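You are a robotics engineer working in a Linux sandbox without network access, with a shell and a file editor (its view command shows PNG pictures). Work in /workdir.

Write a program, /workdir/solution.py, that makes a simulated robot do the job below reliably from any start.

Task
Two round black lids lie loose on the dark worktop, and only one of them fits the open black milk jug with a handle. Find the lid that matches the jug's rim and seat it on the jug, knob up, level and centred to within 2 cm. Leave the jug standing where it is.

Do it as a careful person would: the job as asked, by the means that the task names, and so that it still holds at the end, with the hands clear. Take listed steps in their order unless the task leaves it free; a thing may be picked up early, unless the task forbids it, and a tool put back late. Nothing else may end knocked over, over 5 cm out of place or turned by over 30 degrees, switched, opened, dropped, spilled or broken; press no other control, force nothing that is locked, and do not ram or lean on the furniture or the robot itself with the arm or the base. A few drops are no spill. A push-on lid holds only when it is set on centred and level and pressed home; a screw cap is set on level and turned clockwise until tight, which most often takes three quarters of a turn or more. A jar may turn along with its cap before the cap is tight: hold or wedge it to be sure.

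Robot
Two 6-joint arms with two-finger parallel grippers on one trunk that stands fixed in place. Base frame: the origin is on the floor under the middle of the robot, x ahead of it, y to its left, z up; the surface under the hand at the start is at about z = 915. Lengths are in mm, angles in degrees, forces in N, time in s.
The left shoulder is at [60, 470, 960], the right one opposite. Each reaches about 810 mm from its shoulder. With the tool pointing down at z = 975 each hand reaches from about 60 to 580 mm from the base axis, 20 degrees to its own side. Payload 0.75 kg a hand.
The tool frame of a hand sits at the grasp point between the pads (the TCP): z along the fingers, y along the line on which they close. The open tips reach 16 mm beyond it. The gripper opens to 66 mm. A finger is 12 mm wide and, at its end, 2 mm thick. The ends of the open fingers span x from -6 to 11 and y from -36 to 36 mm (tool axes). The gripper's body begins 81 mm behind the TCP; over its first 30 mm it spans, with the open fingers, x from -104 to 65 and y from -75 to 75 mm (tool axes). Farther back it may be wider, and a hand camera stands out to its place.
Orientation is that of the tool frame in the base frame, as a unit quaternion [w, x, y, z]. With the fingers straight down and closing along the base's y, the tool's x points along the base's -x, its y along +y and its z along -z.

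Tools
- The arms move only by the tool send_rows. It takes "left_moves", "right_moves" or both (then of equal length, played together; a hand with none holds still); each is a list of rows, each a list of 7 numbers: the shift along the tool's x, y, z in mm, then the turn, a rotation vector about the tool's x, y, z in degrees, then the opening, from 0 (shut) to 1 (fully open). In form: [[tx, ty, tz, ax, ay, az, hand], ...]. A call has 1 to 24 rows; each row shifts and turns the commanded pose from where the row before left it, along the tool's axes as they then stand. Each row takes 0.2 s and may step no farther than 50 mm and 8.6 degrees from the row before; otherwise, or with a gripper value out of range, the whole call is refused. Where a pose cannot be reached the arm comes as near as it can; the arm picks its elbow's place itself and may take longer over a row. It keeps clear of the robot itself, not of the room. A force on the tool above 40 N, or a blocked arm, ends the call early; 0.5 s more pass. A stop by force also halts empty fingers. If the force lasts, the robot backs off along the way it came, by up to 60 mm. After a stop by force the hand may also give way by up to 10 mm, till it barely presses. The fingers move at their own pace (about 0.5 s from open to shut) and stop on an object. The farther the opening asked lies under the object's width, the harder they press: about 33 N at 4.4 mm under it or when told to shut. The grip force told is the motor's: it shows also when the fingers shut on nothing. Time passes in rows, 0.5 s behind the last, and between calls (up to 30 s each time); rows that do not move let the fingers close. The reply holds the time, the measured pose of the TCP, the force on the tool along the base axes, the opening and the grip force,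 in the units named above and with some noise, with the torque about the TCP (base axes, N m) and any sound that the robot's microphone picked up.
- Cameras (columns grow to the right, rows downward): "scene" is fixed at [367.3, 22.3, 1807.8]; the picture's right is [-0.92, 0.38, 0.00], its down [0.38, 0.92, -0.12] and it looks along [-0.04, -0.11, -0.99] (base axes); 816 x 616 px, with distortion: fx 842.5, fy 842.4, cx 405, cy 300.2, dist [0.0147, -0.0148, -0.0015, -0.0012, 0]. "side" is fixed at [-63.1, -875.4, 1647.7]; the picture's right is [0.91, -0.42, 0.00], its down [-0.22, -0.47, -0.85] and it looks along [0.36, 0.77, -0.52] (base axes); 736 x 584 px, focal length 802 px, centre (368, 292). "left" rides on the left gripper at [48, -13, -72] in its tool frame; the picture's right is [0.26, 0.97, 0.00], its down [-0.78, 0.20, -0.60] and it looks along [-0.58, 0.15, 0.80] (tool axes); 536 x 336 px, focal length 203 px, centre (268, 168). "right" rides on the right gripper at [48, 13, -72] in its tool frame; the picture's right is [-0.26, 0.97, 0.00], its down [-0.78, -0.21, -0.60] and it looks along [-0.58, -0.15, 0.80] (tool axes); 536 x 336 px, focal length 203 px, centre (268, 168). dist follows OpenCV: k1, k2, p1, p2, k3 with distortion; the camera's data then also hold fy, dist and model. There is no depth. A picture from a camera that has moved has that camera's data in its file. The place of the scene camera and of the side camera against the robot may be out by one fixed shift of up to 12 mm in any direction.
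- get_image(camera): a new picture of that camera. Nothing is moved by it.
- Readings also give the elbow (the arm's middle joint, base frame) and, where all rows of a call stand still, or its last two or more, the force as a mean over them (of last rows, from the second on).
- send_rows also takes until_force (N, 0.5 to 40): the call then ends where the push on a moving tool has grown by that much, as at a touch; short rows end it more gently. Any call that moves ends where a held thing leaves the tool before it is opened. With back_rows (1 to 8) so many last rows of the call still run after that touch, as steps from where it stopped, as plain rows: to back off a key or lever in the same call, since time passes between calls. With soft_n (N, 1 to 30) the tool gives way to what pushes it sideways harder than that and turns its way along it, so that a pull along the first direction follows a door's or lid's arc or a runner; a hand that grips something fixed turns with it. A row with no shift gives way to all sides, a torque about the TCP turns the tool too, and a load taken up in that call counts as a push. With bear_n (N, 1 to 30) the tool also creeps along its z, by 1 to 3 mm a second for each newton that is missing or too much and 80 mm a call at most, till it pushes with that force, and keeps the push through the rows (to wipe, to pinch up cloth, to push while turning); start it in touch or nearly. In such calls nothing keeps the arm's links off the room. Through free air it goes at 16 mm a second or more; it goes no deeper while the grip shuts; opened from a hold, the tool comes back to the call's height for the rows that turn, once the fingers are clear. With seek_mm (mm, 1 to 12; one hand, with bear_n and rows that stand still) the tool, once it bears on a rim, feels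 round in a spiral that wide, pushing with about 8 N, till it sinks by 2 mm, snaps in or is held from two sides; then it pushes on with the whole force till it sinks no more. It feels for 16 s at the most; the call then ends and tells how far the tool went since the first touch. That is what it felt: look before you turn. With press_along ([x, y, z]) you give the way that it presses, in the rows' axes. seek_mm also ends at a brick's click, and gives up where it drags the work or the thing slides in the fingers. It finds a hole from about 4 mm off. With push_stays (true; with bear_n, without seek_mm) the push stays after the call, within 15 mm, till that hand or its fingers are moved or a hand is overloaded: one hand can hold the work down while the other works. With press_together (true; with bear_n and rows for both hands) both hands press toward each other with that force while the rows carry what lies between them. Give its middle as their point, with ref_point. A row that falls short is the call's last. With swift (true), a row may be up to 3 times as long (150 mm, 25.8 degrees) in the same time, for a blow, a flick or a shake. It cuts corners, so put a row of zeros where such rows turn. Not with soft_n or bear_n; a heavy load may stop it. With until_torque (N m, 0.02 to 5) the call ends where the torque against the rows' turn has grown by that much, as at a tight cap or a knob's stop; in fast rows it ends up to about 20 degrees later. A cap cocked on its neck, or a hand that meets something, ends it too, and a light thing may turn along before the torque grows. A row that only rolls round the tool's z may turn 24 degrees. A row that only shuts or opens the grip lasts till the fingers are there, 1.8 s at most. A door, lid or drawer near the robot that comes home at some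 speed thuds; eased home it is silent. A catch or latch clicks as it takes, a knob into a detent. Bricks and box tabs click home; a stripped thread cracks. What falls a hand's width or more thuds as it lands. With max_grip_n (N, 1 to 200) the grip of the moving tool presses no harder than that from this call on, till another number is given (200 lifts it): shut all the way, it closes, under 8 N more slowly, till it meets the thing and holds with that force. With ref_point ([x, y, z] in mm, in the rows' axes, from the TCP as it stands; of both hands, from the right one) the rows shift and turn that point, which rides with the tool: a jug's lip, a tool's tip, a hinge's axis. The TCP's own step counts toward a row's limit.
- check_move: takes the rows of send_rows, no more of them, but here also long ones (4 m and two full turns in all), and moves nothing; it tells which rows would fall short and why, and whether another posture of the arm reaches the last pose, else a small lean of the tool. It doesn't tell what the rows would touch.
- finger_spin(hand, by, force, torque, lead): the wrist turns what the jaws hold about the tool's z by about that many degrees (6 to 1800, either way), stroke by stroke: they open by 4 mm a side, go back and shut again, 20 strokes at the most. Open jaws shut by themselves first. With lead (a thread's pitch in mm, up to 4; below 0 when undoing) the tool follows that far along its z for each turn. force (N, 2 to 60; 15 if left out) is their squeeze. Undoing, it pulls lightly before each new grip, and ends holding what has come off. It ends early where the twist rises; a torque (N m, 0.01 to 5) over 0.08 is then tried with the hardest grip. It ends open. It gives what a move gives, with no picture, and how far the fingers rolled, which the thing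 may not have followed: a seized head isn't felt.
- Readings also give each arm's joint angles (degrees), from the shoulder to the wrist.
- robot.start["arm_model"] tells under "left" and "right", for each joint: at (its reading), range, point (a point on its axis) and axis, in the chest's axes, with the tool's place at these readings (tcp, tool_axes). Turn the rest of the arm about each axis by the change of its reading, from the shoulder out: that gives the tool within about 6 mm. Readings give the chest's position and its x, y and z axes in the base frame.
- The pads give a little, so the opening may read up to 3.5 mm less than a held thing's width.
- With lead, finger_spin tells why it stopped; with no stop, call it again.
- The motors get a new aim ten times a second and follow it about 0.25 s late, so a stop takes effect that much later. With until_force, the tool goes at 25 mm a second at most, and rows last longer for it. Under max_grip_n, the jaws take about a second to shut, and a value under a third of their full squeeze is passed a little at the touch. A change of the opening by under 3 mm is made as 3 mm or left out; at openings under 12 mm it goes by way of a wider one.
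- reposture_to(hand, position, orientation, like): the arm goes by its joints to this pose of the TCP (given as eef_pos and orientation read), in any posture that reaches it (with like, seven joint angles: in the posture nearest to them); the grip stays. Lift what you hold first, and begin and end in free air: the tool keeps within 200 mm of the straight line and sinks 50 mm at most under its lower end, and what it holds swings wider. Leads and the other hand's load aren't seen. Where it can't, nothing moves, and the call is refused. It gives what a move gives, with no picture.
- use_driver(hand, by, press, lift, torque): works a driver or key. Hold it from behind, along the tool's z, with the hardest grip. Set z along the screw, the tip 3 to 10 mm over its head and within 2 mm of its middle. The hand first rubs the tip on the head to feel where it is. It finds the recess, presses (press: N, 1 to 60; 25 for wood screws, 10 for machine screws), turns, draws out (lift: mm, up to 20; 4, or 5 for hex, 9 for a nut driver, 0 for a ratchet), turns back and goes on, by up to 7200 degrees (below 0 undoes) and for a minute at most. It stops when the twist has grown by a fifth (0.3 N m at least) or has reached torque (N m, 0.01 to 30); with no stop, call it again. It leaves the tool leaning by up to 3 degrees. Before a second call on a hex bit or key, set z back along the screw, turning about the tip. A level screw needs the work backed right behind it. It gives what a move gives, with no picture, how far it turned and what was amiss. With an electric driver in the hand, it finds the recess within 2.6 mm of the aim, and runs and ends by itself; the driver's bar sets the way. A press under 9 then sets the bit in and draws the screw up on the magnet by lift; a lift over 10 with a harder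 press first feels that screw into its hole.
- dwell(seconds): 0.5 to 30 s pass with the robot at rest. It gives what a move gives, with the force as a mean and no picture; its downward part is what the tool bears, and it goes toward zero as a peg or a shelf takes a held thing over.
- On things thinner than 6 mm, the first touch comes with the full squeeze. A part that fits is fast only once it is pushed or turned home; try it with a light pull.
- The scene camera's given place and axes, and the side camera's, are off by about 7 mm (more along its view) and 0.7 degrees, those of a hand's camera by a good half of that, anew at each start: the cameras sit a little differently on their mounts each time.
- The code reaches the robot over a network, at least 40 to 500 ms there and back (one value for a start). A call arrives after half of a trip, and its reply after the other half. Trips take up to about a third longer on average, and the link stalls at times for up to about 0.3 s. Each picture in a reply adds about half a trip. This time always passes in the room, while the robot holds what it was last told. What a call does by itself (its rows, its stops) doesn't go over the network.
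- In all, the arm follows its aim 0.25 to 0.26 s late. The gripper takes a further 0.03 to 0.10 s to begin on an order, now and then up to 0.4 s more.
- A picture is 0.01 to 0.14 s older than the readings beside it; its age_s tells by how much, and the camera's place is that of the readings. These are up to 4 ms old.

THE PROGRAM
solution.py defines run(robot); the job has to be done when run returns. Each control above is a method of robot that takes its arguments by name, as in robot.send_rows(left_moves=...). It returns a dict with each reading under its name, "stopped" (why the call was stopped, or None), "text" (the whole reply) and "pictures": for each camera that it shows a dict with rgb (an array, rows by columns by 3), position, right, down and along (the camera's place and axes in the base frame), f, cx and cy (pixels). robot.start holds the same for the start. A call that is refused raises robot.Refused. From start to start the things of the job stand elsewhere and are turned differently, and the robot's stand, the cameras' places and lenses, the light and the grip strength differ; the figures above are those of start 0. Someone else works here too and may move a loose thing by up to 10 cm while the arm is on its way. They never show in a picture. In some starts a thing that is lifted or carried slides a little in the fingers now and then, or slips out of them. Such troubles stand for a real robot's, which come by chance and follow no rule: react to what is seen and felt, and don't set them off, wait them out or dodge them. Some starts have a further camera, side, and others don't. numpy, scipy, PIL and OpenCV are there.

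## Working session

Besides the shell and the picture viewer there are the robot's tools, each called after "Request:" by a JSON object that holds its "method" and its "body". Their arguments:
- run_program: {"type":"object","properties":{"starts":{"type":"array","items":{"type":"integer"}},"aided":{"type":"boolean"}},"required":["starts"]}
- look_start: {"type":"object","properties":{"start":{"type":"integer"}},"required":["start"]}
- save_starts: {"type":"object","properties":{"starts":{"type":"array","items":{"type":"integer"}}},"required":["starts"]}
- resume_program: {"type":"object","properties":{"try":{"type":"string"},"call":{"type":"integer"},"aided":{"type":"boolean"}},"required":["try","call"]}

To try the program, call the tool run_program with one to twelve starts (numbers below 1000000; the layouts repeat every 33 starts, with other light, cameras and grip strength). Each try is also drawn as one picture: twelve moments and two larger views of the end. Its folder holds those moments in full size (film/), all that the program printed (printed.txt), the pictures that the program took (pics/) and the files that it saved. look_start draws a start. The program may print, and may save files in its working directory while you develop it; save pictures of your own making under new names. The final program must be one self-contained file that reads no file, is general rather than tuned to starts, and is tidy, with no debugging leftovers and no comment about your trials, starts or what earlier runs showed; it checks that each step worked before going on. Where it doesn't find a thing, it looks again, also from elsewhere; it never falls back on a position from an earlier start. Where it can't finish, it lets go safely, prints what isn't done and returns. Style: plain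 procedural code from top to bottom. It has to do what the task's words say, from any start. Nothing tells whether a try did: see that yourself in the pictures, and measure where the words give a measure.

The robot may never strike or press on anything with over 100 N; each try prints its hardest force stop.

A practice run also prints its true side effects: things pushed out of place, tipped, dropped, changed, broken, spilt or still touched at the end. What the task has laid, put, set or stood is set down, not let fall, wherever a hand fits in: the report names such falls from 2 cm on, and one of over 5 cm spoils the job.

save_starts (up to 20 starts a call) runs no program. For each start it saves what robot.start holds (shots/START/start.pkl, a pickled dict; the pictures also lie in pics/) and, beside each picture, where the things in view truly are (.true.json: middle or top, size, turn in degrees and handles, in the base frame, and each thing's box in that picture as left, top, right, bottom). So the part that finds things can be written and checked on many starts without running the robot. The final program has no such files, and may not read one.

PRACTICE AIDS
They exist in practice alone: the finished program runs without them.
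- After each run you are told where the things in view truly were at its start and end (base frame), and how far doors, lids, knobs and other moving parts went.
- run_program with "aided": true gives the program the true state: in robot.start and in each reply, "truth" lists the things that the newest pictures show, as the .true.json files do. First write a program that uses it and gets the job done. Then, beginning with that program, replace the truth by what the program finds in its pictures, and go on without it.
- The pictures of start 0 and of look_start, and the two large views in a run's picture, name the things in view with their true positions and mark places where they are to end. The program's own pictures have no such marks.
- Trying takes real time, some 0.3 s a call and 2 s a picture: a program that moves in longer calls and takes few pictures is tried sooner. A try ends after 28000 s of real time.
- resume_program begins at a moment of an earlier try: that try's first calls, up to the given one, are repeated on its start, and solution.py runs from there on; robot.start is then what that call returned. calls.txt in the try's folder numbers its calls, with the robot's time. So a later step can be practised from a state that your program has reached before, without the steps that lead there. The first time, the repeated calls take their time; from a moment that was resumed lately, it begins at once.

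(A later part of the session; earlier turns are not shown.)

```bash
cd /workdir; grep -v 'held\|fit .* LID' runs/010_start46/log.txt | cut -c1-170 | sed -n '30,112p'
```

```text
      #25 t52.4 right 13 [406.4, 19.2, 1095.1] gap 20.4 F [1.5, 1.8, 6.4] q [54.8, 15.2, 0.0, 79.6, -0.5, 30.0, 0.2]
  settle 1 calls tol 3.0 [0.7 0.5 3.1] bias [ 0.   0.6  0.4 -0.  -0.3  0.1]
   fit 26 JUG [ 433.6   57.3 1031.2] d [5.4 6.8 6.2] ax [ 4.4 -4.4] 0.52 lid [408.0, 24.0, 1073.0] tilt 8 jug [432.8  54.9] z 970.0 tilt 0
      #27 t54.9 right 6 [430.6, 49.9, 1067.0] gap 20.4 F [-14.7, -17.1, -5.3] q [52.8, 23.7, 0.0, 72.4, 11.3, 28.5, -5.7]
      #28 t56.0 right 2 [432.8, 51.3, 1070.5] gap 20.4 F [-8.3, -10.4, -2.5] q [52.7, 24.0, 0.0, 71.5, 11.7, 28.6, -5.8]
      #29 t57.0 right 2 [433.2, 51.2, 1071.0] gap 20.4 F [-12.8, -14.0, -3.4] q [52.6, 24.0, 0.0, 71.5, 11.9, 28.6, -6.2]
      #30 t58.1 right 2 [434.4, 50.9, 1071.8] gap 20.4 F [-8.2, -11.9, -3.5] q [52.6, 24.0, 0.0, 71.4, 11.3, 28.4, -5.7]
      #31 t59.2 right 2 [434.7, 50.8, 1072.0] gap 20.4 F [-6.0, -8.0, -2.2] q [52.6, 24.0, 0.0, 71.4, 11.2, 28.4, -5.5]
      #32 t60.3 right 2 [435.2, 51.2, 1072.3] gap 20.4 F [0.6, 1.5, 1.9] q [52.6, 24.1, 0.0, 71.4, 11.2, 28.3, -5.5]
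      #33 t61.4 right 2 [435.0, 51.2, 1071.8] gap 20.4 F [9.4, 9.4, 5.5] q [52.6, 24.1, 0.0, 71.5, 11.2, 28.1, -5.5]
      #34 t62.5 right 2 [433.5, 52.2, 1071.9] gap 20.4 F [6.0, 8.4, 3.4] q [52.6, 24.1, 0.0, 71.5, 12.4, 28.1, -6.6]
      #35 t63.5 right 2 [435.0, 50.7, 1070.7] gap 20.4 F [7.1, 7.4, 2.6] q [52.6, 24.1, 0.0, 71.6, 11.1, 28.1, -5.5]
      #36 t64.6 right 2 [432.9, 51.2, 1070.1] gap 20.4 F [4.7, 7.2, 1.1] q [52.6, 24.0, 0.0, 71.6, 12.1, 28.4, -6.5]
      #37 t65.7 right 2 [434.2, 49.7, 1069.2] gap 20.4 F [-0.8, -1.2, -2.6] q [52.6, 24.0, 0.0, 71.7, 10.9, 28.6, -5.1]
      #38 t66.8 right 2 [433.4, 51.2, 1070.1] gap 20.4 F [4.2, 4.7, 0.9] q [52.7, 24.0, 0.0, 71.8, 11.8, 28.2, -6.3]
  settle 12 calls tol 0.6 [-0.2  0.4 -2.4] bias [ 0.  -0.9  0.  -0.1 -0.3  0.3]
   fit 39 JUG [ 433.8   52.7 1034.7] d [ 0.2 -4.6  3.5] ax [ 4.2 -5.7] 0.55 lid [432.0, 59.0, 1046.0] tilt 2 jug [432.8  54.9] z 970.0 tilt 0
      #40 t69.6 right 8 [429.9, 44.3, 1096.9] gap 20.4 F [1.7, 3.0, 6.8] q [52.3, 20.8, 0.0, 73.7, 14.8, 26.2, -8.5]
      #41 t70.9 right 3 [434.0, 45.5, 1078.2] gap 20.4 F [-1.8, -1.3, 3.8] q [52.1, 22.4, 0.0, 73.8, 14.0, 26.2, -8.3]
      #42 t71.9 right 2 [434.8, 45.1, 1076.7] gap 20.4 F [-3.1, -3.8, 1.5] q [52.1, 22.5, 0.0, 73.8, 13.7, 26.2, -7.6]
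  settle 3 calls tol 0.6 [ 0.4 -0.5  1.1] bias [-0.1  0.5  0.3  0.1 -0.5 -0.1]
   fit 43 JUG [ 434.2   53.  1035. ] d [0.4 0.3 0.3] ax [ 4.5 -5.4] 0.36 lid [433.0, 54.0, 1052.0] tilt 0 jug [432.8  54.9] z 970.0 tilt 0
      #44 t76.0 right 12 [435.5, 32.3, 1072.6] gap 20.4 F [3.2, 1.4, 4.3] q [51.3, 18.8, 0.0, 86.2, 39.9, 9.3, -34.3]
      #45 t77.2 right 2 [435.3, 31.7, 1070.3] gap 20.4 F [-12.0, -9.3, 2.4] q [51.3, 18.9, 0.0, 86.2, 39.2, 9.7, -33.7]
      #46 t78.3 right 2 [437.3, 31.9, 1068.8] gap 20.4 F [-13.4, -12.8, 0.7] q [51.3, 19.1, 0.0, 85.8, 34.9, 9.9, -29.0]
      #47 t79.5 right 2 [436.9, 32.9, 1068.6] gap 20.4 F [-8.0, -7.5, 5.0] q [51.2, 19.3, 0.0, 85.7, 37.7, 10.0, -32.6]
  settle 4 calls tol 0.6 [ 0.2  0.2 -0.6] bias [-0.1  0.9 -0.2 -0.1 -0.2  0.1]
   fit 48 JUG [ 440.2   46.9 1036.5] d [ 6.  -6.1  1.5] ax [ 3.5 -6.4] 0.49 lid [431.0, 48.0, 1045.0] tilt 5 jug [432.8  54.9] z 970.0 tilt 0
      #49 t82.2 right 4 [439.6, 36.8, 1072.8] gap 20.4 F [-14.0, -16.9, -5.1] q [51.2, 20.7, 0.0, 79.7, 20.2, 18.2, -14.6]
      #50 t83.3 right 2 [439.6, 37.3, 1075.1] gap 20.4 F [-13.2, -16.6, -4.4] q [51.2, 20.8, 0.0, 79.2, 19.8, 18.8, -14.7]
      #51 t84.4 right 2 [439.1, 38.3, 1076.2] gap 20.4 F [-3.0, -7.0, 0.5] q [51.3, 20.8, 0.0, 79.1, 19.9, 18.5, -14.7]
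  settle 3 calls tol 0.6 [ 0.2  0.3 -0.6] bias [ 0.   0.3 -0.2 -0.1 -0.8  0.1]
   fit 52 JUG [ 436.7   51.2 1036.3] d [-3.4  4.4 -0.2] ax [ 4.2 -5.7] 0.52 lid [436.0, 50.0, 1052.0] tilt 1 jug [432.8  54.9] z 970.0 tilt 0
      #53 t88.2 right 9 [429.7, 38.3, 1085.2] gap 20.4 F [-1.7, -3.4, 1.9] q [52.3, 18.5, 0.0, 83.4, 25.0, 12.3, -19.4]
      #54 t89.2 right 2 [429.8, 37.8, 1078.8] gap 20.4 F [-0.9, -3.3, 1.6] q [52.3, 18.8, 0.0, 83.7, 24.1, 12.5, -18.5]
      #55 t90.3 right 2 [429.8, 37.2, 1073.8] gap 20.4 F [-7.5, -9.8, -1.6] q [52.3, 19.1, 0.0, 83.7, 22.3, 13.1, -16.6]
      #56 t91.4 right 2 [427.6, 38.9, 1074.9] gap 20.4 F [-1.6, -1.6, 1.8] q [52.3, 19.1, 0.0, 83.7, 26.7, 13.1, -21.1]
      #57 t92.5 right 2 [430.7, 36.8, 1074.0] gap 20.4 F [-3.7, -5.6, 0.6] q [52.1, 19.1, 0.0, 83.7, 24.0, 13.1, -18.4]
      #58 t93.6 right 2 [431.2, 36.1, 1073.9] gap 20.4 F [-7.0, -6.2, -0.3] q [52.1, 19.1, 0.0, 83.7, 22.7, 13.1, -17.1]
      #59 t94.7 right 2 [430.7, 37.9, 1075.6] gap 20.4 F [-4.3, -8.3, -1.3] q [52.3, 19.1, 0.0, 83.6, 23.2, 12.7, -17.5]
  settle 7 calls tol 0.6 [ 0.7  0.3 -1. ] bias [-0.   0.1 -0.3 -0.3 -0.7  0. ]
   fit 60 JUG [ 437.8   49.  1035.1] d [ 1.1 -2.2 -1.2] ax [ 4.5 -5.6] 0.50 lid [426.0, 51.0, 1052.0] tilt 4 jug [432.8  54.9] z 970.0 tilt 0
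      #61 t97.1 right 2 [430.5, 37.6, 1076.3] gap 20.4 F [-6.7, -4.4, -0.8] q [52.0, 19.1, 0.0, 83.5, 26.4, 13.2, -20.4]
      #62 t98.2 right 2 [432.6, 36.7, 1078.3] gap 20.4 F [-12.7, -13.3, -5.6] q [51.9, 19.1, 0.0, 83.0, 24.1, 13.5, -18.2]
      #63 t99.3 right 2 [433.3, 36.9, 1078.7] gap 20.4 F [-7.6, -7.5, -0.2] q [51.9, 19.2, 0.0, 83.0, 24.2, 13.4, -18.0]
      #64 t100.3 right 2 [434.0, 36.7, 1078.7] gap 20.4 F [-9.4, -8.2, -0.9] q [51.7, 19.2, 0.0, 83.0, 25.8, 13.3, -19.7]
      #65 t101.4 right 2 [435.1, 35.7, 1076.8] gap 20.4 F [-8.2, -7.5, 0.1] q [51.7, 19.3, 0.0, 82.9, 23.7, 13.5, -17.6]
      #66 t102.5 right 2 [435.2, 35.8, 1076.6] gap 20.4 F [-1.4, -3.9, 2.7] q [51.7, 19.4, 0.0, 82.9, 23.4, 13.5, -17.3]
      #67 t103.6 right 2 [434.5, 36.2, 1075.2] gap 20.4 F [-8.1, -7.8, -0.6] q [51.8, 19.4, 0.0, 82.9, 23.9, 13.7, -18.1]
      #68 t104.7 right 2 [433.8, 37.0, 1075.3] gap 20.4 F [-4.4, -5.1, 2.1] q [51.8, 19.5, 0.0, 82.9, 23.9, 13.7, -17.9]
  settle 8 calls tol 0.6 [ 0.3  0.3 -0.2] bias [ 0.1  0.5  0.1 -0.1 -0.6  0.1]
   fit 69 JUG [ 437.9   49.4 1035.9] d [0.  0.3 0.8] ax [ 4.3 -5.8] 0.48 lid [429.0, 49.0, 1051.0] tilt 3 jug [432.8  54.9] z 970.0 tilt 0
      #70 t108.3 right 8 [430.5, 36.3, 1080.4] gap 20.4 F [-2.9, -4.7, 1.4] q [52.2, 18.6, 0.0, 83.7, 23.8, 12.8, -17.5]
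      #71 t109.5 right 2 [430.2, 37.2, 1077.4] gap 20.4 F [-4.3, -4.9, 1.3] q [52.2, 18.9, 0.0, 83.7, 24.9, 12.7, -18.8]
      #72 t110.5 right 2 [430.1, 37.4, 1075.3] gap 20.4 F [-7.2, -6.0, 0.1] q [52.2, 19.1, 0.0, 83.7, 25.1, 13.0, -18.8]
      #73 t111.7 right 2 [432.3, 35.5, 1074.6] gap 20.4 F [-7.8, -8.2, -1.8] q [52.0, 19.1, 0.0, 83.7, 23.6, 13.0, -17.5]
      #74 t112.8 right 2 [430.6, 36.6, 1074.5] gap 20.4 F [-6.6, -5.2, 0.1] q [52.0, 19.1, 0.0, 83.7, 25.7, 13.4, -19.8]
      #75 t113.9 right 2 [432.3, 35.6, 1074.7] gap 20.4 F [-1.9, -3.8, 2.3] q [52.0, 19.1, 0.0, 83.6, 23.9, 13.1, -17.8]
      #76 t115.0 right 2 [432.2, 36.5, 1075.4] gap 20.4 F [-6.9, -5.5, -2.0] q [52.0, 19.1, 0.0, 83.6, 24.5, 12.9, -18.5]
      #77 t116.1 right 2 [431.6, 36.9, 1075.6] gap 20.4 F [-0.6, 0.1, 1.6] q [52.0, 19.1, 0.0, 83.6, 25.7, 13.0, -19.4]
  settle 8 calls tol 0.6 [ 0.2  0.7 -0.9] bias [ 0.  -0.1  0.1  0.1 -0.4  0. ]
   fit 78 JUG [ 438.1   49.1 1035.3] d [ 0.2 -0.2 -0.6] ax [ 4.6 -5.6] 0.51 lid [427.0, 50.0, 1052.0] tilt 4 jug [432.8  54.9] z 970.0 tilt 0
      #79 t118.5 right 2 [431.8, 36.1, 1074.3] gap 20.4 F [-8.7, -7.6, -4.8] q [51.9, 19.1, 0.0, 83.6, 25.0, 13.4, -19.1]
      #80 t119.6 right 2 [432.9, 35.9, 1076.5] gap 20.4 F [-11.9, -11.4, -5.8] q [51.8, 19.1, 0.0, 83.2, 25.0, 13.7, -19.1]
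      #81 t120.7 right 2 [434.0, 35.1, 1078.3] gap 20.4 F [-13.1, -13.0, -4.8] q [51.8, 19.1, 0.0, 82.6, 22.3, 14.4, -16.1]
      #82 t121.8 right 2 [432.3, 37.2, 1079.9] gap 20.4 F [-7.9, -7.3, 0.4] q [51.8, 19.2, 0.0, 82.6, 25.6, 14.3, -19.8]
      #83 t122.8 right 2 [434.8, 36.4, 1080.3] gap 20.4 F [1.1, -1.0, 4.7] q [51.8, 19.3, 0.0, 82.6, 23.8, 13.6, -17.6]
      #84 t123.9 right 2 [435.8, 36.5, 1077.6] gap 20.4 F [-0.6, -2.9, 2.7] q [51.8, 19.4, 0.0, 82.6, 22.7, 13.6, -17.0]
      #85 t125.2 right 2 [433.6, 37.7, 1076.7] gap 20.4 F [2.6, 3.2, 5.4] q [51.8, 19.5, 0.0, 82.7, 25.7, 13.8, -20.0]
      #86 t126.3 right 2 [433.9, 36.4, 1074.4] gap 20.4 F [-0.3, -1.6, 2.4] q [51.8, 19.5, 0.0, 82.8, 23.6, 14.1, -17.6]
  settle 8 calls tol 0.6 [ 0.1 -0.1 -1.2] bias [-0.2  0.5  0.3 -0.4 -0.6  0.1]
   fit 87 JUG [ 438.1   49.6 1035.9] d [0.  0.5 0.6] ax [ 4.2 -6. ] 0.51 lid [430.0, 49.0, 1051.0] tilt 3 jug [432.8  54.9] z 970.0 tilt 0
lined up 61 calls h 8.9 miss [ 1.7 -0.7 -0.2] tilt 0.9 0.32 0.51
      #88 t129.4 right 6 [435.0, 38.6, 1065.3] gap 20.4 F [-0.7, -1.5, 9.1] q [51.8, 20.4, 0.0, 82.9, 25.1, 13.5, -19.1]
depth 89 -0.9 [-3.6 -5.9 -1.3] tilt 2.6 lid [430.0, 51.0, 1042.0] tilt 1 jug [432.8  54.9] z 970.0 tilt 0
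      #90 t131.0 right 3 [435.8, 41.3, 1070.5] gap 20.4 F [-8.0, -5.7, 0.5] q [51.8, 20.5, 0.0, 82.9, 30.2, 12.1, -23.7]
      #91 t132.1 right 2 [437.1, 41.1, 1071.8] gap 20.4 F [-8.4, -9.0, -2.2] q [51.8, 20.5, 0.0, 82.9, 29.8, 11.6, -23.4]
      #92 t133.1 right 2 [438.4, 40.9, 1074.2] gap 20.4 F [-9.7, -9.6, -6.9] q [51.7, 20.5, 0.0, 82.5, 28.8, 11.9, -22.6]
      #93 t134.2 right 2 [438.7, 41.6, 1075.9] gap 20.4 F [-8.2, -6.3, -2.8] q [51.7, 20.5, 0.0, 82.2, 28.8, 12.0, -22.8]
      #94 t135.3 right 2 [439.0, 42.3, 1078.1] gap 20.4 F [0.1, 2.6, -1.3] q [51.7, 20.5, 0.0, 82.2, 30.4, 11.6, -24.2]
      #95 t136.3 right 2 [439.2, 41.5, 1077.3] gap 20.4 F [1.4, 4.5, -1.1] q [51.7, 20.5, 0.0, 82.2, 29.6, 11.8, -23.0]
      #96 t137.5 right 2 [439.1, 41.4, 1077.0] gap 20.4 F [5.9, 6.3, -0.2] q [51.7, 20.5, 0.0, 82.2, 29.5, 11.9, -22.9]
      #97 t138.6 right 2 [439.3, 41.3, 1076.7] gap 20.4 F [9.3, 8.0, 0.4] q [51.7, 20.4, 0.0, 82.2, 28.7, 11.9, -22.5]
```

```bash
cd /workdir; ls; cat dev/p1.py
```

```text
crop.py
dev
pics
reach.py
runs
sheet.py
shots
solution.py
start0
tab.py
"""Seat the lid that fits on the open milk jug.

The scene camera finds the jug and the lid of its size. A hand takes the lid by
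its knob with the tool tilted, so that the hand's own camera sees the lid and
the rim in one picture, steers the lid over the rim by that picture and lowers
it in. Lengths are in mm, angles in degrees, places in the base frame. A step
that fails raises RuntimeError, and the job is taken up again from a new look.
"""
import cv2
import numpy as np
from scipy import ndimage
from scipy.spatial.transform import Rotation

UP = np.array([0.0, 0.0, 1.0])
ZERO = np.zeros(3)
WORKTOP = 915.0

# The arms. A posture is (azimuth, shoulder, elbow, rotation vector of the wrist).
SHOULDER = {"left": np.array([60.0, 470.0, 960.0]), "right": np.array([60.0, -470.0, 960.0])}
UPPER_ARM, FOREARM, HAND = 305.9, 300.0, 200.0
REACH = 599.0                                # shoulder to wrist, with the elbow still a little bent
NOD = np.array([0, 1.0, 0, 0, 0, 0])         # one degree down by the shoulder alone
SLACK = 3.2                                  # the shoulder's friction swallows less than this
TRAVEL_HEIGHT = 1180.0
HAND_SPHERES = np.array([                    # x, y, z in the tool frame, and radius
    [2, -36, 0, 12], [2, 36, 0, 12], [0, -50, -45, 22], [0, 50, -45, 22],
    [0, -55, -96, 25], [0, 55, -96, 25], [45, 0, -88, 30], [-75, 0, -100, 35],
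    [0, 0, -140, 45], [0, 0, -200, 45]], float)

# The things, as the edges that a camera sees of them. A ring is (radius, height,
# whole or near half, points), a wall is (radius, from, to, points). The jug's
# origin is the middle of its rim, the lid's is the middle of its underside.
RIM, JUG_HEIGHT, HANDLE_REACH = 45.0, 110.0, 87.0
PLUG, PLUG_DEPTH, KNOB = RIM - 5, 6.0, 11.0
JUG = {"rings": [(RIM, 0, True, 56), (RIM - 3, 0, True, 56), (RIM - 0.5, 1 - JUG_HEIGHT, False, 32)],
       "walls": [(RIM, -100, -4, 16)]}
LID = {"rings": [(RIM + 1.6, 10, True, 64), (RIM + 1.8, 6.2, False, 48),
                 (KNOB, 34, True, 14), (KNOB, 10, False, 14)],
       "walls": [(KNOB, 12, 32, 7)]}
FINGER_EDGES = [                             # ends in the tool frame and points, of one open finger
    ((8.8, 32.4, 15.1), (-1.1, 32.4, 15.0), 8), ((-1.1, 32.4, 15.0), (-21.2, 37.8, -42.0), 16),
    ((8.8, 32.4, 15.1), (17.0, 37.9, -30.2), 10), ((2.4, 34.3, -1.8), (-12.8, 38.4, -44.6), 10),
    ((2.4, 34.3, -1.8), (8.9, 38.0, -36.2), 10), ((6.9, 32.6, 21.8), (16.8, 52.3, -25.5), 16)]
FINGERS = {"lines": [(np.multiply(a, (1, s, 1)), np.multiply(b, (1, s, 1)), n)
                     for a, b, n in FINGER_EDGES for s in (1, -1)]}
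GOOD_FIT, FAIR_FIT = 0.33, 0.26              # share of its edges that shows of a thing found, or followed

GRASP_HEIGHT, GRASP_SHORT = 28.0, 4.0        # the TCP over the lid's underside, and short of its axis
LID_LOOKS = [(75, 60), (30, 22), (0, 8)]     # (behind, over) the grasp, on the way in
JUG_LOOKS = [(35, 45), (0, 0)]
RELAY_COST = 3.0
MAP_CORNER, MAP_CELL = np.array([0.0, -700.0, WORKTOP]), 4.0
HOVER = 11.0                                 # the lid's underside over the rim while it is lined up


# ---------------------------------------------------------------- geometry

def unit(v):
    return v / np.linalg.norm(v, axis=-1, keepdims=True)


def level(v):
    return v * (1, 1, 0)


def turn(rotvec):
    return Rotation.from_rotvec(rotvec, degrees=True).as_matrix()


def rotvec(R):
    return Rotation.from_matrix(R).as_rotvec(degrees=True)


def heading(azimuth, pitch):
    """The frame whose z points that far round and that far down from straight up."""
    return Rotation.from_euler("ZY", [azimuth, pitch], degrees=True).as_matrix()


def angle_between(a, b):
    return np.degrees(np.arccos(np.clip(a @ b, -1, 1)))


def turn_onto(a, b):
    return turn(unit(np.cross(a, b) + 1e-12) * angle_between(a, b))


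def circle(radius, n=36):
    t = np.arange(n) * 2 * np.pi / n
    return radius * np.stack([np.cos(t), np.sin(t), 0 * t], -1)


def posture_of(side, p, R):
    d = p - HAND * R[:, 2] - SHOULDER[side]
    elbow = np.arccos(np.clip((d @ d - UPPER_ARM ** 2 - FOREARM ** 2) / (2 * UPPER_ARM * FOREARM), -1, 1))
    shoulder = (np.arctan2(np.hypot(d[0], d[1]), d[2])
                - np.arctan2(FOREARM * np.sin(elbow), UPPER_ARM + FOREARM * np.cos(elbow)))
    q = np.degrees([np.arctan2(d[1], d[0]), shoulder, elbow])
    return np.r_[q, rotvec(heading(q[0], q[1] + q[2]).T @ R)]


def pose_of(side, q):
    forearm = heading(q[0], q[1] + q[2])
    R = forearm @ turn(q[3:])
    return SHOULDER[side] + UPPER_ARM * heading(q[0], q[1])[:, 2] + FOREARM * forearm[:, 2] + HAND * R[:, 2], R


def stretch(side, p, R):
    return np.linalg.norm(p - HAND * R[:, 2] - SHOULDER[side])


def drawn_in(side, p, R):
    """The point p, drawn toward the shoulder at the same height till it is in reach."""
    d = p - HAND * R[:, 2] - SHOULDER[side]
    excess = np.hypot(d[0], d[1]) - np.sqrt(REACH ** 2 - d[2] ** 2)
    return p - max(excess, 0) * unit(level(d))


def leaned_out(side, point, R, tip):
    """The pose that has tip (tool frame) at point, leaning a little flatter than R if reach needs it."""
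    across = unit(np.cross(point - SHOULDER[side], UP))
    for lean in np.arange(0, 7, 0.25):
        leaned = turn(lean * across) @ R
        if stretch(side, point - leaned @ tip, leaned) <= REACH:
            return point - leaned @ tip, leaned
    raise RuntimeError(f"{point.round()} is out of the {side} hand's reach")


# ---------------------------------------------------------------- fitting shapes to pictures

def project(pic, points):
    d = points - pic["position"]
    depth = np.maximum(d @ pic["along"], 1.0)
    x, y = d @ pic["right"] / depth, d @ pic["down"] / depth
    if "dist" in pic:
        k1, k2, p1, p2, k3 = pic["dist"]
        r2 = np.minimum(x * x + y * y, 1.5)
        k = 1 + r2 * (k1 + r2 * (k2 + r2 * k3))
        x, y = (x * k + 2 * p1 * x * y + p2 * (r2 + 2 * x * x),
                y * k + p1 * (r2 + 2 * y * y) + 2 * p2 * x * y)
    return np.stack([pic["cx"] + pic["f"] * x, pic["cy"] + pic.get("fy", pic["f"]) * y], -1) - 0.5


def sample(image, uv):
    flat = uv.reshape(-1, 2).astype(np.float32)
    rows = np.pad(flat, ((0, -len(flat) % 1024), (0, 0))).reshape(-1, 1024, 2)
    values = cv2.remap(image, rows, None, cv2.INTER_LINEAR)
    return values.reshape(-1, *image.shape[2:])[:len(flat)].reshape(uv.shape[:-1] + image.shape[2:])


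def in_view(pic, uv, hidden=None):
    height, width = pic["rgb"].shape[:2]
    seen = (uv[..., 0] > 2) & (uv[..., 0] < width - 3) & (uv[..., 1] > 2) & (uv[..., 1] < height - 3)
    return seen if hidden is None else seen & (sample(hidden, uv) < 0.5)


def silhouette(pic, points):
    mask = np.zeros(pic["rgb"].shape[:2], np.float32)
    cv2.fillConvexPoly(mask, cv2.convexHull(project(pic, points).round().astype(np.int32)), 1)
    return cv2.dilate(mask, np.ones((3, 3)))


def with_edges(pic):
    """Add the thin edges: (cos, sin) of twice their normal's angle, times a strength up to 1."""
    r, g, b = cv2.split(cv2.GaussianBlur(np.sqrt(pic["rgb"].astype(np.float32) / 255 + 0.01), (0, 0), 0.9))
    image = cv2.merge([(r + g + b) / 3, 1.5 * (r - g), 0.7 * (g - b)])
    gx, gy = cv2.Scharr(image, -1, 1, 0) / 32, cv2.Scharr(image, -1, 0, 1) / 32
    c, s = (gx * gx - gy * gy).sum(2), (2 * gx * gy).sum(2)
    power, angle = np.hypot(c, s), np.arctan2(s, c) / 2
    v, u = np.indices(power.shape, dtype=np.float32)
    du, dv = np.cos(angle), np.sin(angle)
    ridge = ((power >= cv2.remap(power, u + du, v + dv, cv2.INTER_LINEAR))
             & (power >= cv2.remap(power, u - du, v - dv, cv2.INTER_LINEAR)))
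    grain = max(8 * np.percentile(power, 35), 0.004 ** 2)
    weight = ridge / (power + grain) / np.maximum(abs(du), abs(dv))
    return dict(pic, edges=cv2.merge([c * weight, s * weight]))


def outline(shape, centre, axis, eye):
    """Points (from the centre) and tangents of the shape's edges, as seen from eye."""
    front = unit(eye - centre - axis * ((eye - centre) @ axis))
    aside, distance = np.cross(axis, front), (eye - centre) @ front
    points, tangents = [], []
    for radius, height, whole, n in shape.get("rings", []):
        t = (np.arange(n) + 0.5) * 2 * np.pi / n
        t = t[whole | (np.cos(t) * distance > radius), None]
        points.append(radius * (np.cos(t) * front + np.sin(t) * aside) + height * axis)
        tangents.append(np.cos(t) * aside - np.sin(t) * front)
    lines = list(shape.get("lines", []))
    for radius, low, high, n in shape.get("walls", []):
        if distance > 1.2 * radius:
            c = radius / distance
            for s in (np.sqrt(1 - c * c), -np.sqrt(1 - c * c)):
                foot = radius * (c * front + s * aside)
                lines.append((foot + low * axis, foot + high * axis, n))
    for a, b, n in lines:
        points.append(a + (b - a) * (np.arange(n)[:, None] + 0.5) / n)
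        tangents.append(np.tile(unit(b - a), (n, 1)))
    return np.vstack(points), np.vstack(tangents)


def trace(pic, points, tangents):
    """Pixels of edge points, their normals, and the normals coded like the picture's edges."""
    uv = project(pic, points)
    du, dv = np.moveaxis(unit(project(pic, points + 0.5 * tangents) - uv + 1e-9), -1, 0)
    return uv, np.stack([-dv, du], -1), np.stack([dv * dv - du * du, -2 * du * dv], -1)


def refine(pic, shape, centre, axis, hidden=None, lean=5.0, lift=50.0):
    """Pull a shape onto the edges near it. lean and lift tell how free its axis and height are."""
    first_centre, first_axis = centre, axis
    steps = np.arange(-6, 6.01, 0.5)
    for width in (3, 2.5, 2, 1.5, 1.2, 1, 1, 0.8, 0.8):
        points, tangents = outline(shape, centre, axis, pic["position"])
        uv, normals, codes = trace(pic, centre + points, tangents)
        seen = in_view(pic, uv, hidden)
        if seen.sum() < 20:
            return {"centre": centre, "axis": axis, "score": 0.0}
        points, uv, normals, codes = points[seen], uv[seen], normals[seen], codes[seen]
        edges = sample(pic["edges"], uv[:, None] + steps[:, None] * normals[:, None])
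        strength = np.linalg.norm(edges, axis=-1)
        agreement = np.clip((edges * codes[:, None]).sum(-1) / (strength + 1e-6), 0, 1) ** 4
        pull = 0.5 * strength * agreement * np.exp(-steps ** 2 / (2 * width ** 2))
        support = pull.sum(1)
        offset, weight = pull @ steps / (support + 1e-6), support / (support + 0.25)
        motions = list(np.eye(3)) + [np.radians(np.cross(k, points)) for k in np.eye(3)[:2]]
        J = np.stack([((project(pic, centre + points + 0.2 * m) - uv) * normals).sum(1) / 0.2
                      for m in motions], 1)
        prior = (2 * width / np.array([50, 50, lift, lean, lean])) ** 2
        drift = np.r_[centre - first_centre, np.degrees(np.cross(first_axis, axis))[:2]]
        step = 1.3 * np.linalg.solve(J.T @ (weight[:, None] * J) + np.diag(prior),
                                     J.T @ (weight * offset) - prior * drift)
        centre, axis = centre + step[:3], turn([*step[3:], 0]) @ axis
    return {"centre": centre, "axis": axis, "score": np.minimum(support, 1).sum() / (len(support) + 10)}


def best_places(pic, grid, points, tangents, blur, count, hidden=None):
    """The places of a grid at which the edge points lie best on the picture's edges."""
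    uv, _, codes = trace(pic, grid[..., None, :] + points, tangents)
    edges = sample(cv2.GaussianBlur(pic["edges"], (0, 0), blur) * 2.5 * blur, uv)
    seen = in_view(pic, uv, hidden)
    score = (np.clip((edges * codes).sum(-1), 0, 1) * seen).sum(-1) / (seen.sum(-1) + 8)
    peaks = score == ndimage.maximum_filter(score, 5)
    return grid[peaks][np.argsort(-score[peaks])[:count]]


def locate(pic, shape, centre, axis, span, hidden=None, lean=5.0):
    """The best fit of a shape within span (x, y, z) of where it is expected."""
    pixel = np.linalg.norm(centre - pic["position"]) / pic["f"]
    step = max(2 * pixel, (8 * np.prod(span) / 12000) ** (1 / 3))
    ticks = [np.arange(-(s // step), s // step + 1) * step for s in span]
    grid = centre + np.stack(np.meshgrid(*ticks, indexing="ij"), -1)
    points, tangents = outline(shape, centre, axis, pic["position"])
    places = best_places(pic, grid, points[::2], tangents[::2], max(1.2, 0.5 * step / pixel), 6, hidden)
    fits = [refine(pic, shape, place, axis, hidden, lean) for place in [centre, *places]]
    return max(fits, key=lambda fit: fit["score"])
```

```bash
cd /workdir; cat dev/p2.py
```

```text
# ---------------------------------------------------------------- moving an arm

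def take_up_arm(robot, side):
    """An arm's state. Its camera's true place is found from the open fingers in its picture."""
    arm = {"robot": robot, "side": side, "grip": 1.0, "bias": 0.5 * NOD}
    read(arm, robot.start)
    p, R = arm["aim"] = arm["pose"]
    pic = with_edges(robot.start["pictures"][side])
    pic.update({key: R.T @ pic[key] for key in ("right", "down", "along")}, position=R.T @ (pic["position"] - p))
    fingers = locate(pic, FINGERS, ZERO, UP, (11, 11, 11), lean=0.01)
    arm["mount_error"] = fingers["centre"] if fingers["score"] > GOOD_FIT else ZERO
    return arm


def read(arm, reply):
    w, x, y, z = reply[arm["side"] + "_orientation"]
    arm["pose"] = np.array(reply[arm["side"] + "_eef_pos"]), Rotation.from_quat([x, y, z, w]).as_matrix()
    arm["gap"] = reply[arm["side"] + "_finger_gap"]


def send(arm, rows):
    for first in range(0, len(rows), 24):
        reply = arm["robot"].send_rows(**{arm["side"] + "_moves": rows[first:first + 24]})
        read(arm, reply)
        if reply["stopped"]:
            arm["aim"] = arm["pose"]
            raise RuntimeError(f"the {arm['side']} arm was stopped: {reply['stopped']}")


def move(arm, poses, step=30.0):
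    """Through the poses, the wrist going in straight lines, and to rest."""
    rows = []
    for p, R in poses:
        p0, R0 = arm["aim"]
        wrist_shift, spin = p - p0 - HAND * (R[:, 2] - R0[:, 2]), rotvec(R0.T @ R)
        n = int((np.linalg.norm(wrist_shift) + HAND * np.radians(np.linalg.norm(spin))) / step) + 1
        for k in range(n):
            before, after = R0 @ turn(spin * k / n), R0 @ turn(spin * (k + 1) / n)
            shift = before.T @ (wrist_shift / n + HAND * (after[:, 2] - before[:, 2]))
            rows.append([*shift.tolist(), *(spin / n).tolist(), arm["grip"]])
        arm["aim"] = p, R
    send(arm, rows + [[0, 0, 0, 0, 0, 0, arm["grip"]]])


def set_grip(arm, opening):
    arm["grip"] = opening
    send(arm, [[0, 0, 0, 0, 0, 0, opening]] * 2)


def nodded(side, pose, degrees):
    return pose_of(side, posture_of(side, *pose) + degrees * NOD)


def nod(arm, degrees, step=12.0):
    """Lower the hand (or raise it, below 0) by the shoulder alone; friction holds the other joints."""
    move(arm, [nodded(arm["side"], arm["aim"], degrees)], step)


def degrees_per_mm(side, point):
    return np.degrees(1 / np.linalg.norm(level(point - SHOULDER[side])))


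def settle(arm, p, R, tolerance, tip=ZERO):
    """Bring tip (tool frame) to where the pose puts it, correcting the soft joints by their readings.

    The shoulder always arrives from above, so that its friction acts the same way each time.
    """
    side = arm["side"]
    goal = posture_of(side, p, R)
    aim = goal + arm["bias"] - 0.2 * NOD
    error = goal - posture_of(side, *arm["pose"])
    for _ in range(12):
        pose = pose_of(side, aim)
        if error[1] < -0.25:
            move(arm, [nodded(side, arm["aim"], -SLACK), nodded(side, pose, -SLACK), pose], 18.0)
        else:
            move(arm, [pose], 18.0)
        now = posture_of(side, *arm["pose"])
        arm["bias"], error = aim - now, goal - now
        reached, reached_R = pose_of(side, now + error * NOD)
        miss = np.linalg.norm(level(reached + reached_R @ tip - p - R @ tip))
        if miss < tolerance and abs(arm["pose"][0][2] - p[2]) < 1.5 + tolerance:
            return
        aim = aim + 0.8 * error


def travel(arm, p, R):
    """Up and across, to travelling height over p."""
    side = arm["side"]
    poses = []
    if arm["aim"][0][2] < TRAVEL_HEIGHT - 40:
        nod(arm, -SLACK - 2)
        p0, R0 = arm["aim"]
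        poses.append((drawn_in(side, level(p0) + TRAVEL_HEIGHT * UP, R0), R0))
    move(arm, poses + [(drawn_in(side, level(p) + TRAVEL_HEIGHT * UP, R), R)])


def park(arm):
    """Back near the shoulder, out of the scene camera's view of the worktop."""
    travel(arm, np.array([180.0, 0.85 * SHOULDER[arm["side"]][1], 0]), heading(0, 180))


def stand_off(arm, p, R, back, rise, tolerance):
    """Settle that far behind and over the pose."""
    point = p - back * unit(level(R[:, 2])) + rise * UP
    settle(arm, drawn_in(arm["side"], point, R), R, tolerance)


def hand_picture(arm):
    pic = with_edges(arm["robot"].get_image(camera=arm["side"])["pictures"][arm["side"]])
    return dict(pic, position=pic["position"] - arm["pose"][1] @ arm["mount_error"])


# ---------------------------------------------------------------- surveying the worktop

def with_worktop(pic):
    """Add the mask of the bare worktop, which is redder than what stands on it."""
    r, g, b = cv2.split(cv2.GaussianBlur(pic["rgb"].astype(np.float32), (0, 0), 2))
    redness = np.clip(1000 * (r - g) / (r + g + b + 15), 0, 200).astype(np.uint8)
    redder = cv2.threshold(redness, 0, 1, cv2.THRESH_OTSU)[1]
    return dict(pic, worktop=(redder * (g - b < 0.55 * (r - g))).astype(np.float32))


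def candidates(pic, shape, height, doubted):
    """Places where the shape may stand at that height, each with a merit."""
    radius, ring_height = shape["rings"][0][:2]
    grid = np.stack(np.meshgrid(np.arange(220, 820, 3.0), np.arange(-540, 540, 3.0), height, indexing="ij"), -1)
    points, tangents = outline(shape, ZERO, UP, np.array([1e-3, 0, 1e3]))
    eye, brightness, found = pic["position"], pic["rgb"].mean(2).astype(np.float32), []
    for place in best_places(pic, grid, points[::3], tangents[::3], 1.5, 16):
        inner = project(pic, place + ring_height * UP + np.vstack([circle(k * radius) for k in (0.4, 0.65, 0.9)]))
        outer = project(pic, place + ring_height * UP + np.vstack([circle(radius + 9), circle(radius + 25)]))
        seen, bare = in_view(pic, inner), in_view(pic, outer) & (sample(pic["worktop"], outer) > 0.5)
        if seen.sum() < 30 or bare.sum() < 15 or sample(pic["worktop"], inner)[seen].mean() > 0.6:
            continue
        fit = locate(pic, shape, place, UP, (14, 14, 28), lean=0.3)
        ground = np.median(sample(brightness, outer)[bare])
        pale_inside = sample(brightness, inner)[seen].mean() / ground
        pale_edge = np.median(sample(brightness, project(pic, fit["centre"] + ring_height * UP + circle(radius - 1)))) / ground
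        merit = fit["score"] - 0.004 * max(abs(fit["centre"][2] - height) - 25, 0)   # of the right size
        merit -= 0.3 * np.clip(pale_edge - 1.7, 0, 1)                                # black at the edge
        if shape is LID:
            merit -= 0.3 * np.clip(pale_inside - 1.35, 0, 1)                         # black all over
        else:
            merit -= 0.4 * np.clip(1.35 - pale_inside, 0, 0.25)                      # bright inside
        if merit > GOOD_FIT:
            centre = eye + (fit["centre"] - eye) * (height - eye[2]) / (fit["centre"][2] - eye[2])
            found.append((merit - 0.15 * sum(np.linalg.norm(centre - doubt) < 40 for doubt in doubted), centre))
    return found


def best_pair(jugs, lids):
    """The likeliest jug and lid that are not one and the same thing; None for what is missing."""
    pairs = [(a + b, jug, lid) for a, jug in jugs for b, lid in lids if np.linalg.norm(level(jug - lid)) > 2 * RIM - 10]
    pairs = pairs or [(a, jug, None) for a, jug in jugs] or [(0, None, None)]
    return max(pairs, key=lambda pair: pair[0])[1:]


def survey(robot, arms, doubted):
    """Find the jug and the lid as wide as its rim: from the scene camera, else from the hands."""
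    pic = scene = with_worktop(with_edges(robot.get_image(camera="scene")["pictures"]["scene"]))
    jugs, lids = [], []
    for arm in (None, *arms.values()):
        if arm:
            travel(arm, np.array([300.0, 0.3 * SHOULDER[arm["side"]][1], 0]), heading(0, 180))
            pic = with_worktop(hand_picture(arm))
            park(arm)
        jugs = jugs or candidates(pic, JUG, WORKTOP + JUG_HEIGHT, doubted)
        lids += candidates(pic, LID, WORKTOP, doubted)
        jug, lid = best_pair(jugs, lids)
        if lid is not None:
            break
    if jug is None:
        raise RuntimeError("the jug is not to be seen")
    return {"pic": scene, "jug": jug, "lid": lid}


def map_obstacles(world):
    """Add the worktop's front edge, the jug and its handle as posts (top and radius),
    and a map of the distance to whatever else is not seen to be bare worktop."""
    pic = world["pic"]
    cells = MAP_CORNER + MAP_CELL * np.stack(np.meshgrid(np.arange(250), np.arange(350), 0), -1)[:, :, 0]
    uv = project(pic, cells)
    bare = ndimage.binary_opening(in_view(pic, uv) & (sample(pic["worktop"], uv) > 0.5), iterations=3)
    patches, _ = ndimage.label(bare)
    world["front"] = np.percentile(cells[patches == np.bincount(patches[bare]).argmax()][:, 0], 2)
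    ring = world["jug"] + circle(HANDLE_REACH - 15, 72)
    handle = ring[sample(pic["worktop"], project(pic, ring - 15 * UP)) < 0.7]
    world["posts"] = np.array([[*world["jug"], RIM]] + [[*point, 15] for point in handle])
    known = silhouette(pic, world["jug"] + np.vstack([circle(RIM + 6), circle(RIM + 6) - JUG_HEIGHT * UP]))
    known += silhouette(pic, world["lid"] + circle(RIM + 8))
    taken = ~bare & (sample(known, uv) == 0) & (cells[..., 0] > world["front"] + 40)
    patches, _ = ndimage.label(ndimage.binary_opening(taken, iterations=3))
    wide = MAP_CELL * ndimage.distance_transform_edt(patches > 0) > 35      # stains and glare are smaller
    taken = np.isin(patches, patches[wide])
    distance = ndimage.distance_transform_edt(~taken) - ndimage.distance_transform_edt(taken)
    world["room"] = MAP_CELL * distance.astype(np.float32)


def room_at(world, points):
    """How far the scene camera's lines of sight through the points pass from obstacles."""
    eye = world["pic"]["position"]
    scale = (eye[2] - points[..., 2:]) / (eye[2] - WORKTOP)
    cells = (eye + (points - eye) / scale - MAP_CORNER)[..., :2] / MAP_CELL
    return scale[..., 0] * sample(world["room"], np.clip(cells, 0, np.subtract(world["room"].shape[::-1], 1)))


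# ---------------------------------------------------------------- choosing how to go about it

def grasp_point(lid, R):
    return lid + GRASP_HEIGHT * UP - GRASP_SHORT * unit(level(R[:, 2]))


def best_approach(world, side, lid, tilt, stand_offs):
    """(cost, orientation) of the best way for a hand at that tilt to hold a lid at a place."""
    toward = lid - SHOULDER[side]
    best = np.inf, None
    for swing in range(-40, 41, 8):
        R = heading(np.degrees(np.arctan2(toward[1], toward[0])) + swing, 180 - tilt)
        p = grasp_point(lid, R)
        if stretch(side, p, R) > REACH:
            continue
        path = np.array([p - back * unit(level(R[:, 2])) + rise * UP for back, rise in stand_offs])
        centres, radii = path[:, None] + HAND_SPHERES[:, :3] @ R.T, HAND_SPHERES[:, 3]
        off = centres[..., None, :] - world["posts"][:, :3]
        aside = np.linalg.norm(level(off), axis=-1) - world["posts"][:, 3]
        to_jug = np.hypot(np.maximum(aside, 0), np.maximum(off[..., 2], 0)).min(-1)
        at_jug = np.linalg.norm(level(lid - world["jug"])) < RIM
        cost = 0 if at_jug else 3 * (np.clip(1 - (to_jug - radii) / 35, 0, 3) ** 2).max(0).sum()
        low = centres[..., 2] - radii < WORKTOP + 250
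        crowding = np.clip(1 - (room_at(world, centres) - radii) / 40, 0, 2)
        cost += 0.4 * ((low * crowding) ** 2).max(0).sum()
        wrist_bend = angle_between(turn(posture_of(side, p, R)[3:])[:, 2], UP)
        cost += 2 * max(1 - wrist_bend / 16, 0) + (swing / 45) ** 2
        cost += 1.5 * max(1 - (REACH - stretch(side, p, R)) / 14, 0) ** 2
        if cost < best[0]:
            best = cost, R
    return best


def best_carry(world, source, target, target_stand_offs):
    """The best hand, tilt and orientations for taking the lid from source to target."""
    plans = []
    for side in SHOULDER:
        for tilt in (55, 58, 61):
            pick_cost, pick_R = best_approach(world, side, source, tilt, LID_LOOKS + [(0, 100)])
            put_cost, put_R = best_approach(world, side, target, tilt, target_stand_offs)
            plans.append({"cost": pick_cost + put_cost + (tilt - 55) / 4, "side": side,
                          "pick_R": pick_R, "put_R": put_R, "target": target})
    return min(plans, key=lambda plan: plan["cost"])


def make_plan(world):
    """Straight to the jug, or first to a free spot on the worktop from which a hand can get it there."""
    seat = world["jug"] - PLUG_DEPTH * UP
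    best = dict(best_carry(world, world["lid"], seat, JUG_LOOKS), relay=False)
    if best["cost"] > RELAY_COST:
        spots = np.stack(np.meshgrid(np.arange(300, 660, 25.0), np.arange(-250, 250, 25.0), WORKTOP), -1).reshape(-1, 3)
        free = ((spots[:, 0] > world["front"] + RIM + 10) & (room_at(world, spots) > RIM + 25)
                & (np.linalg.norm(level(spots - world["jug"]), axis=-1) > HANDLE_REACH + RIM + 20))
        for spot in spots[free]:
            cost = RELAY_COST + best_carry(world, spot, seat, JUG_LOOKS)["cost"]
            if cost < best["cost"]:
                first = best_carry(world, world["lid"], spot, [(0, 0), (0, 100)])
                if cost + first["cost"] < best["cost"]:
                    best = dict(first, cost=cost + first["cost"], relay=True)
    if best["cost"] == np.inf:
        raise RuntimeError("no hand reaches both the lid and the jug")
    return best
```

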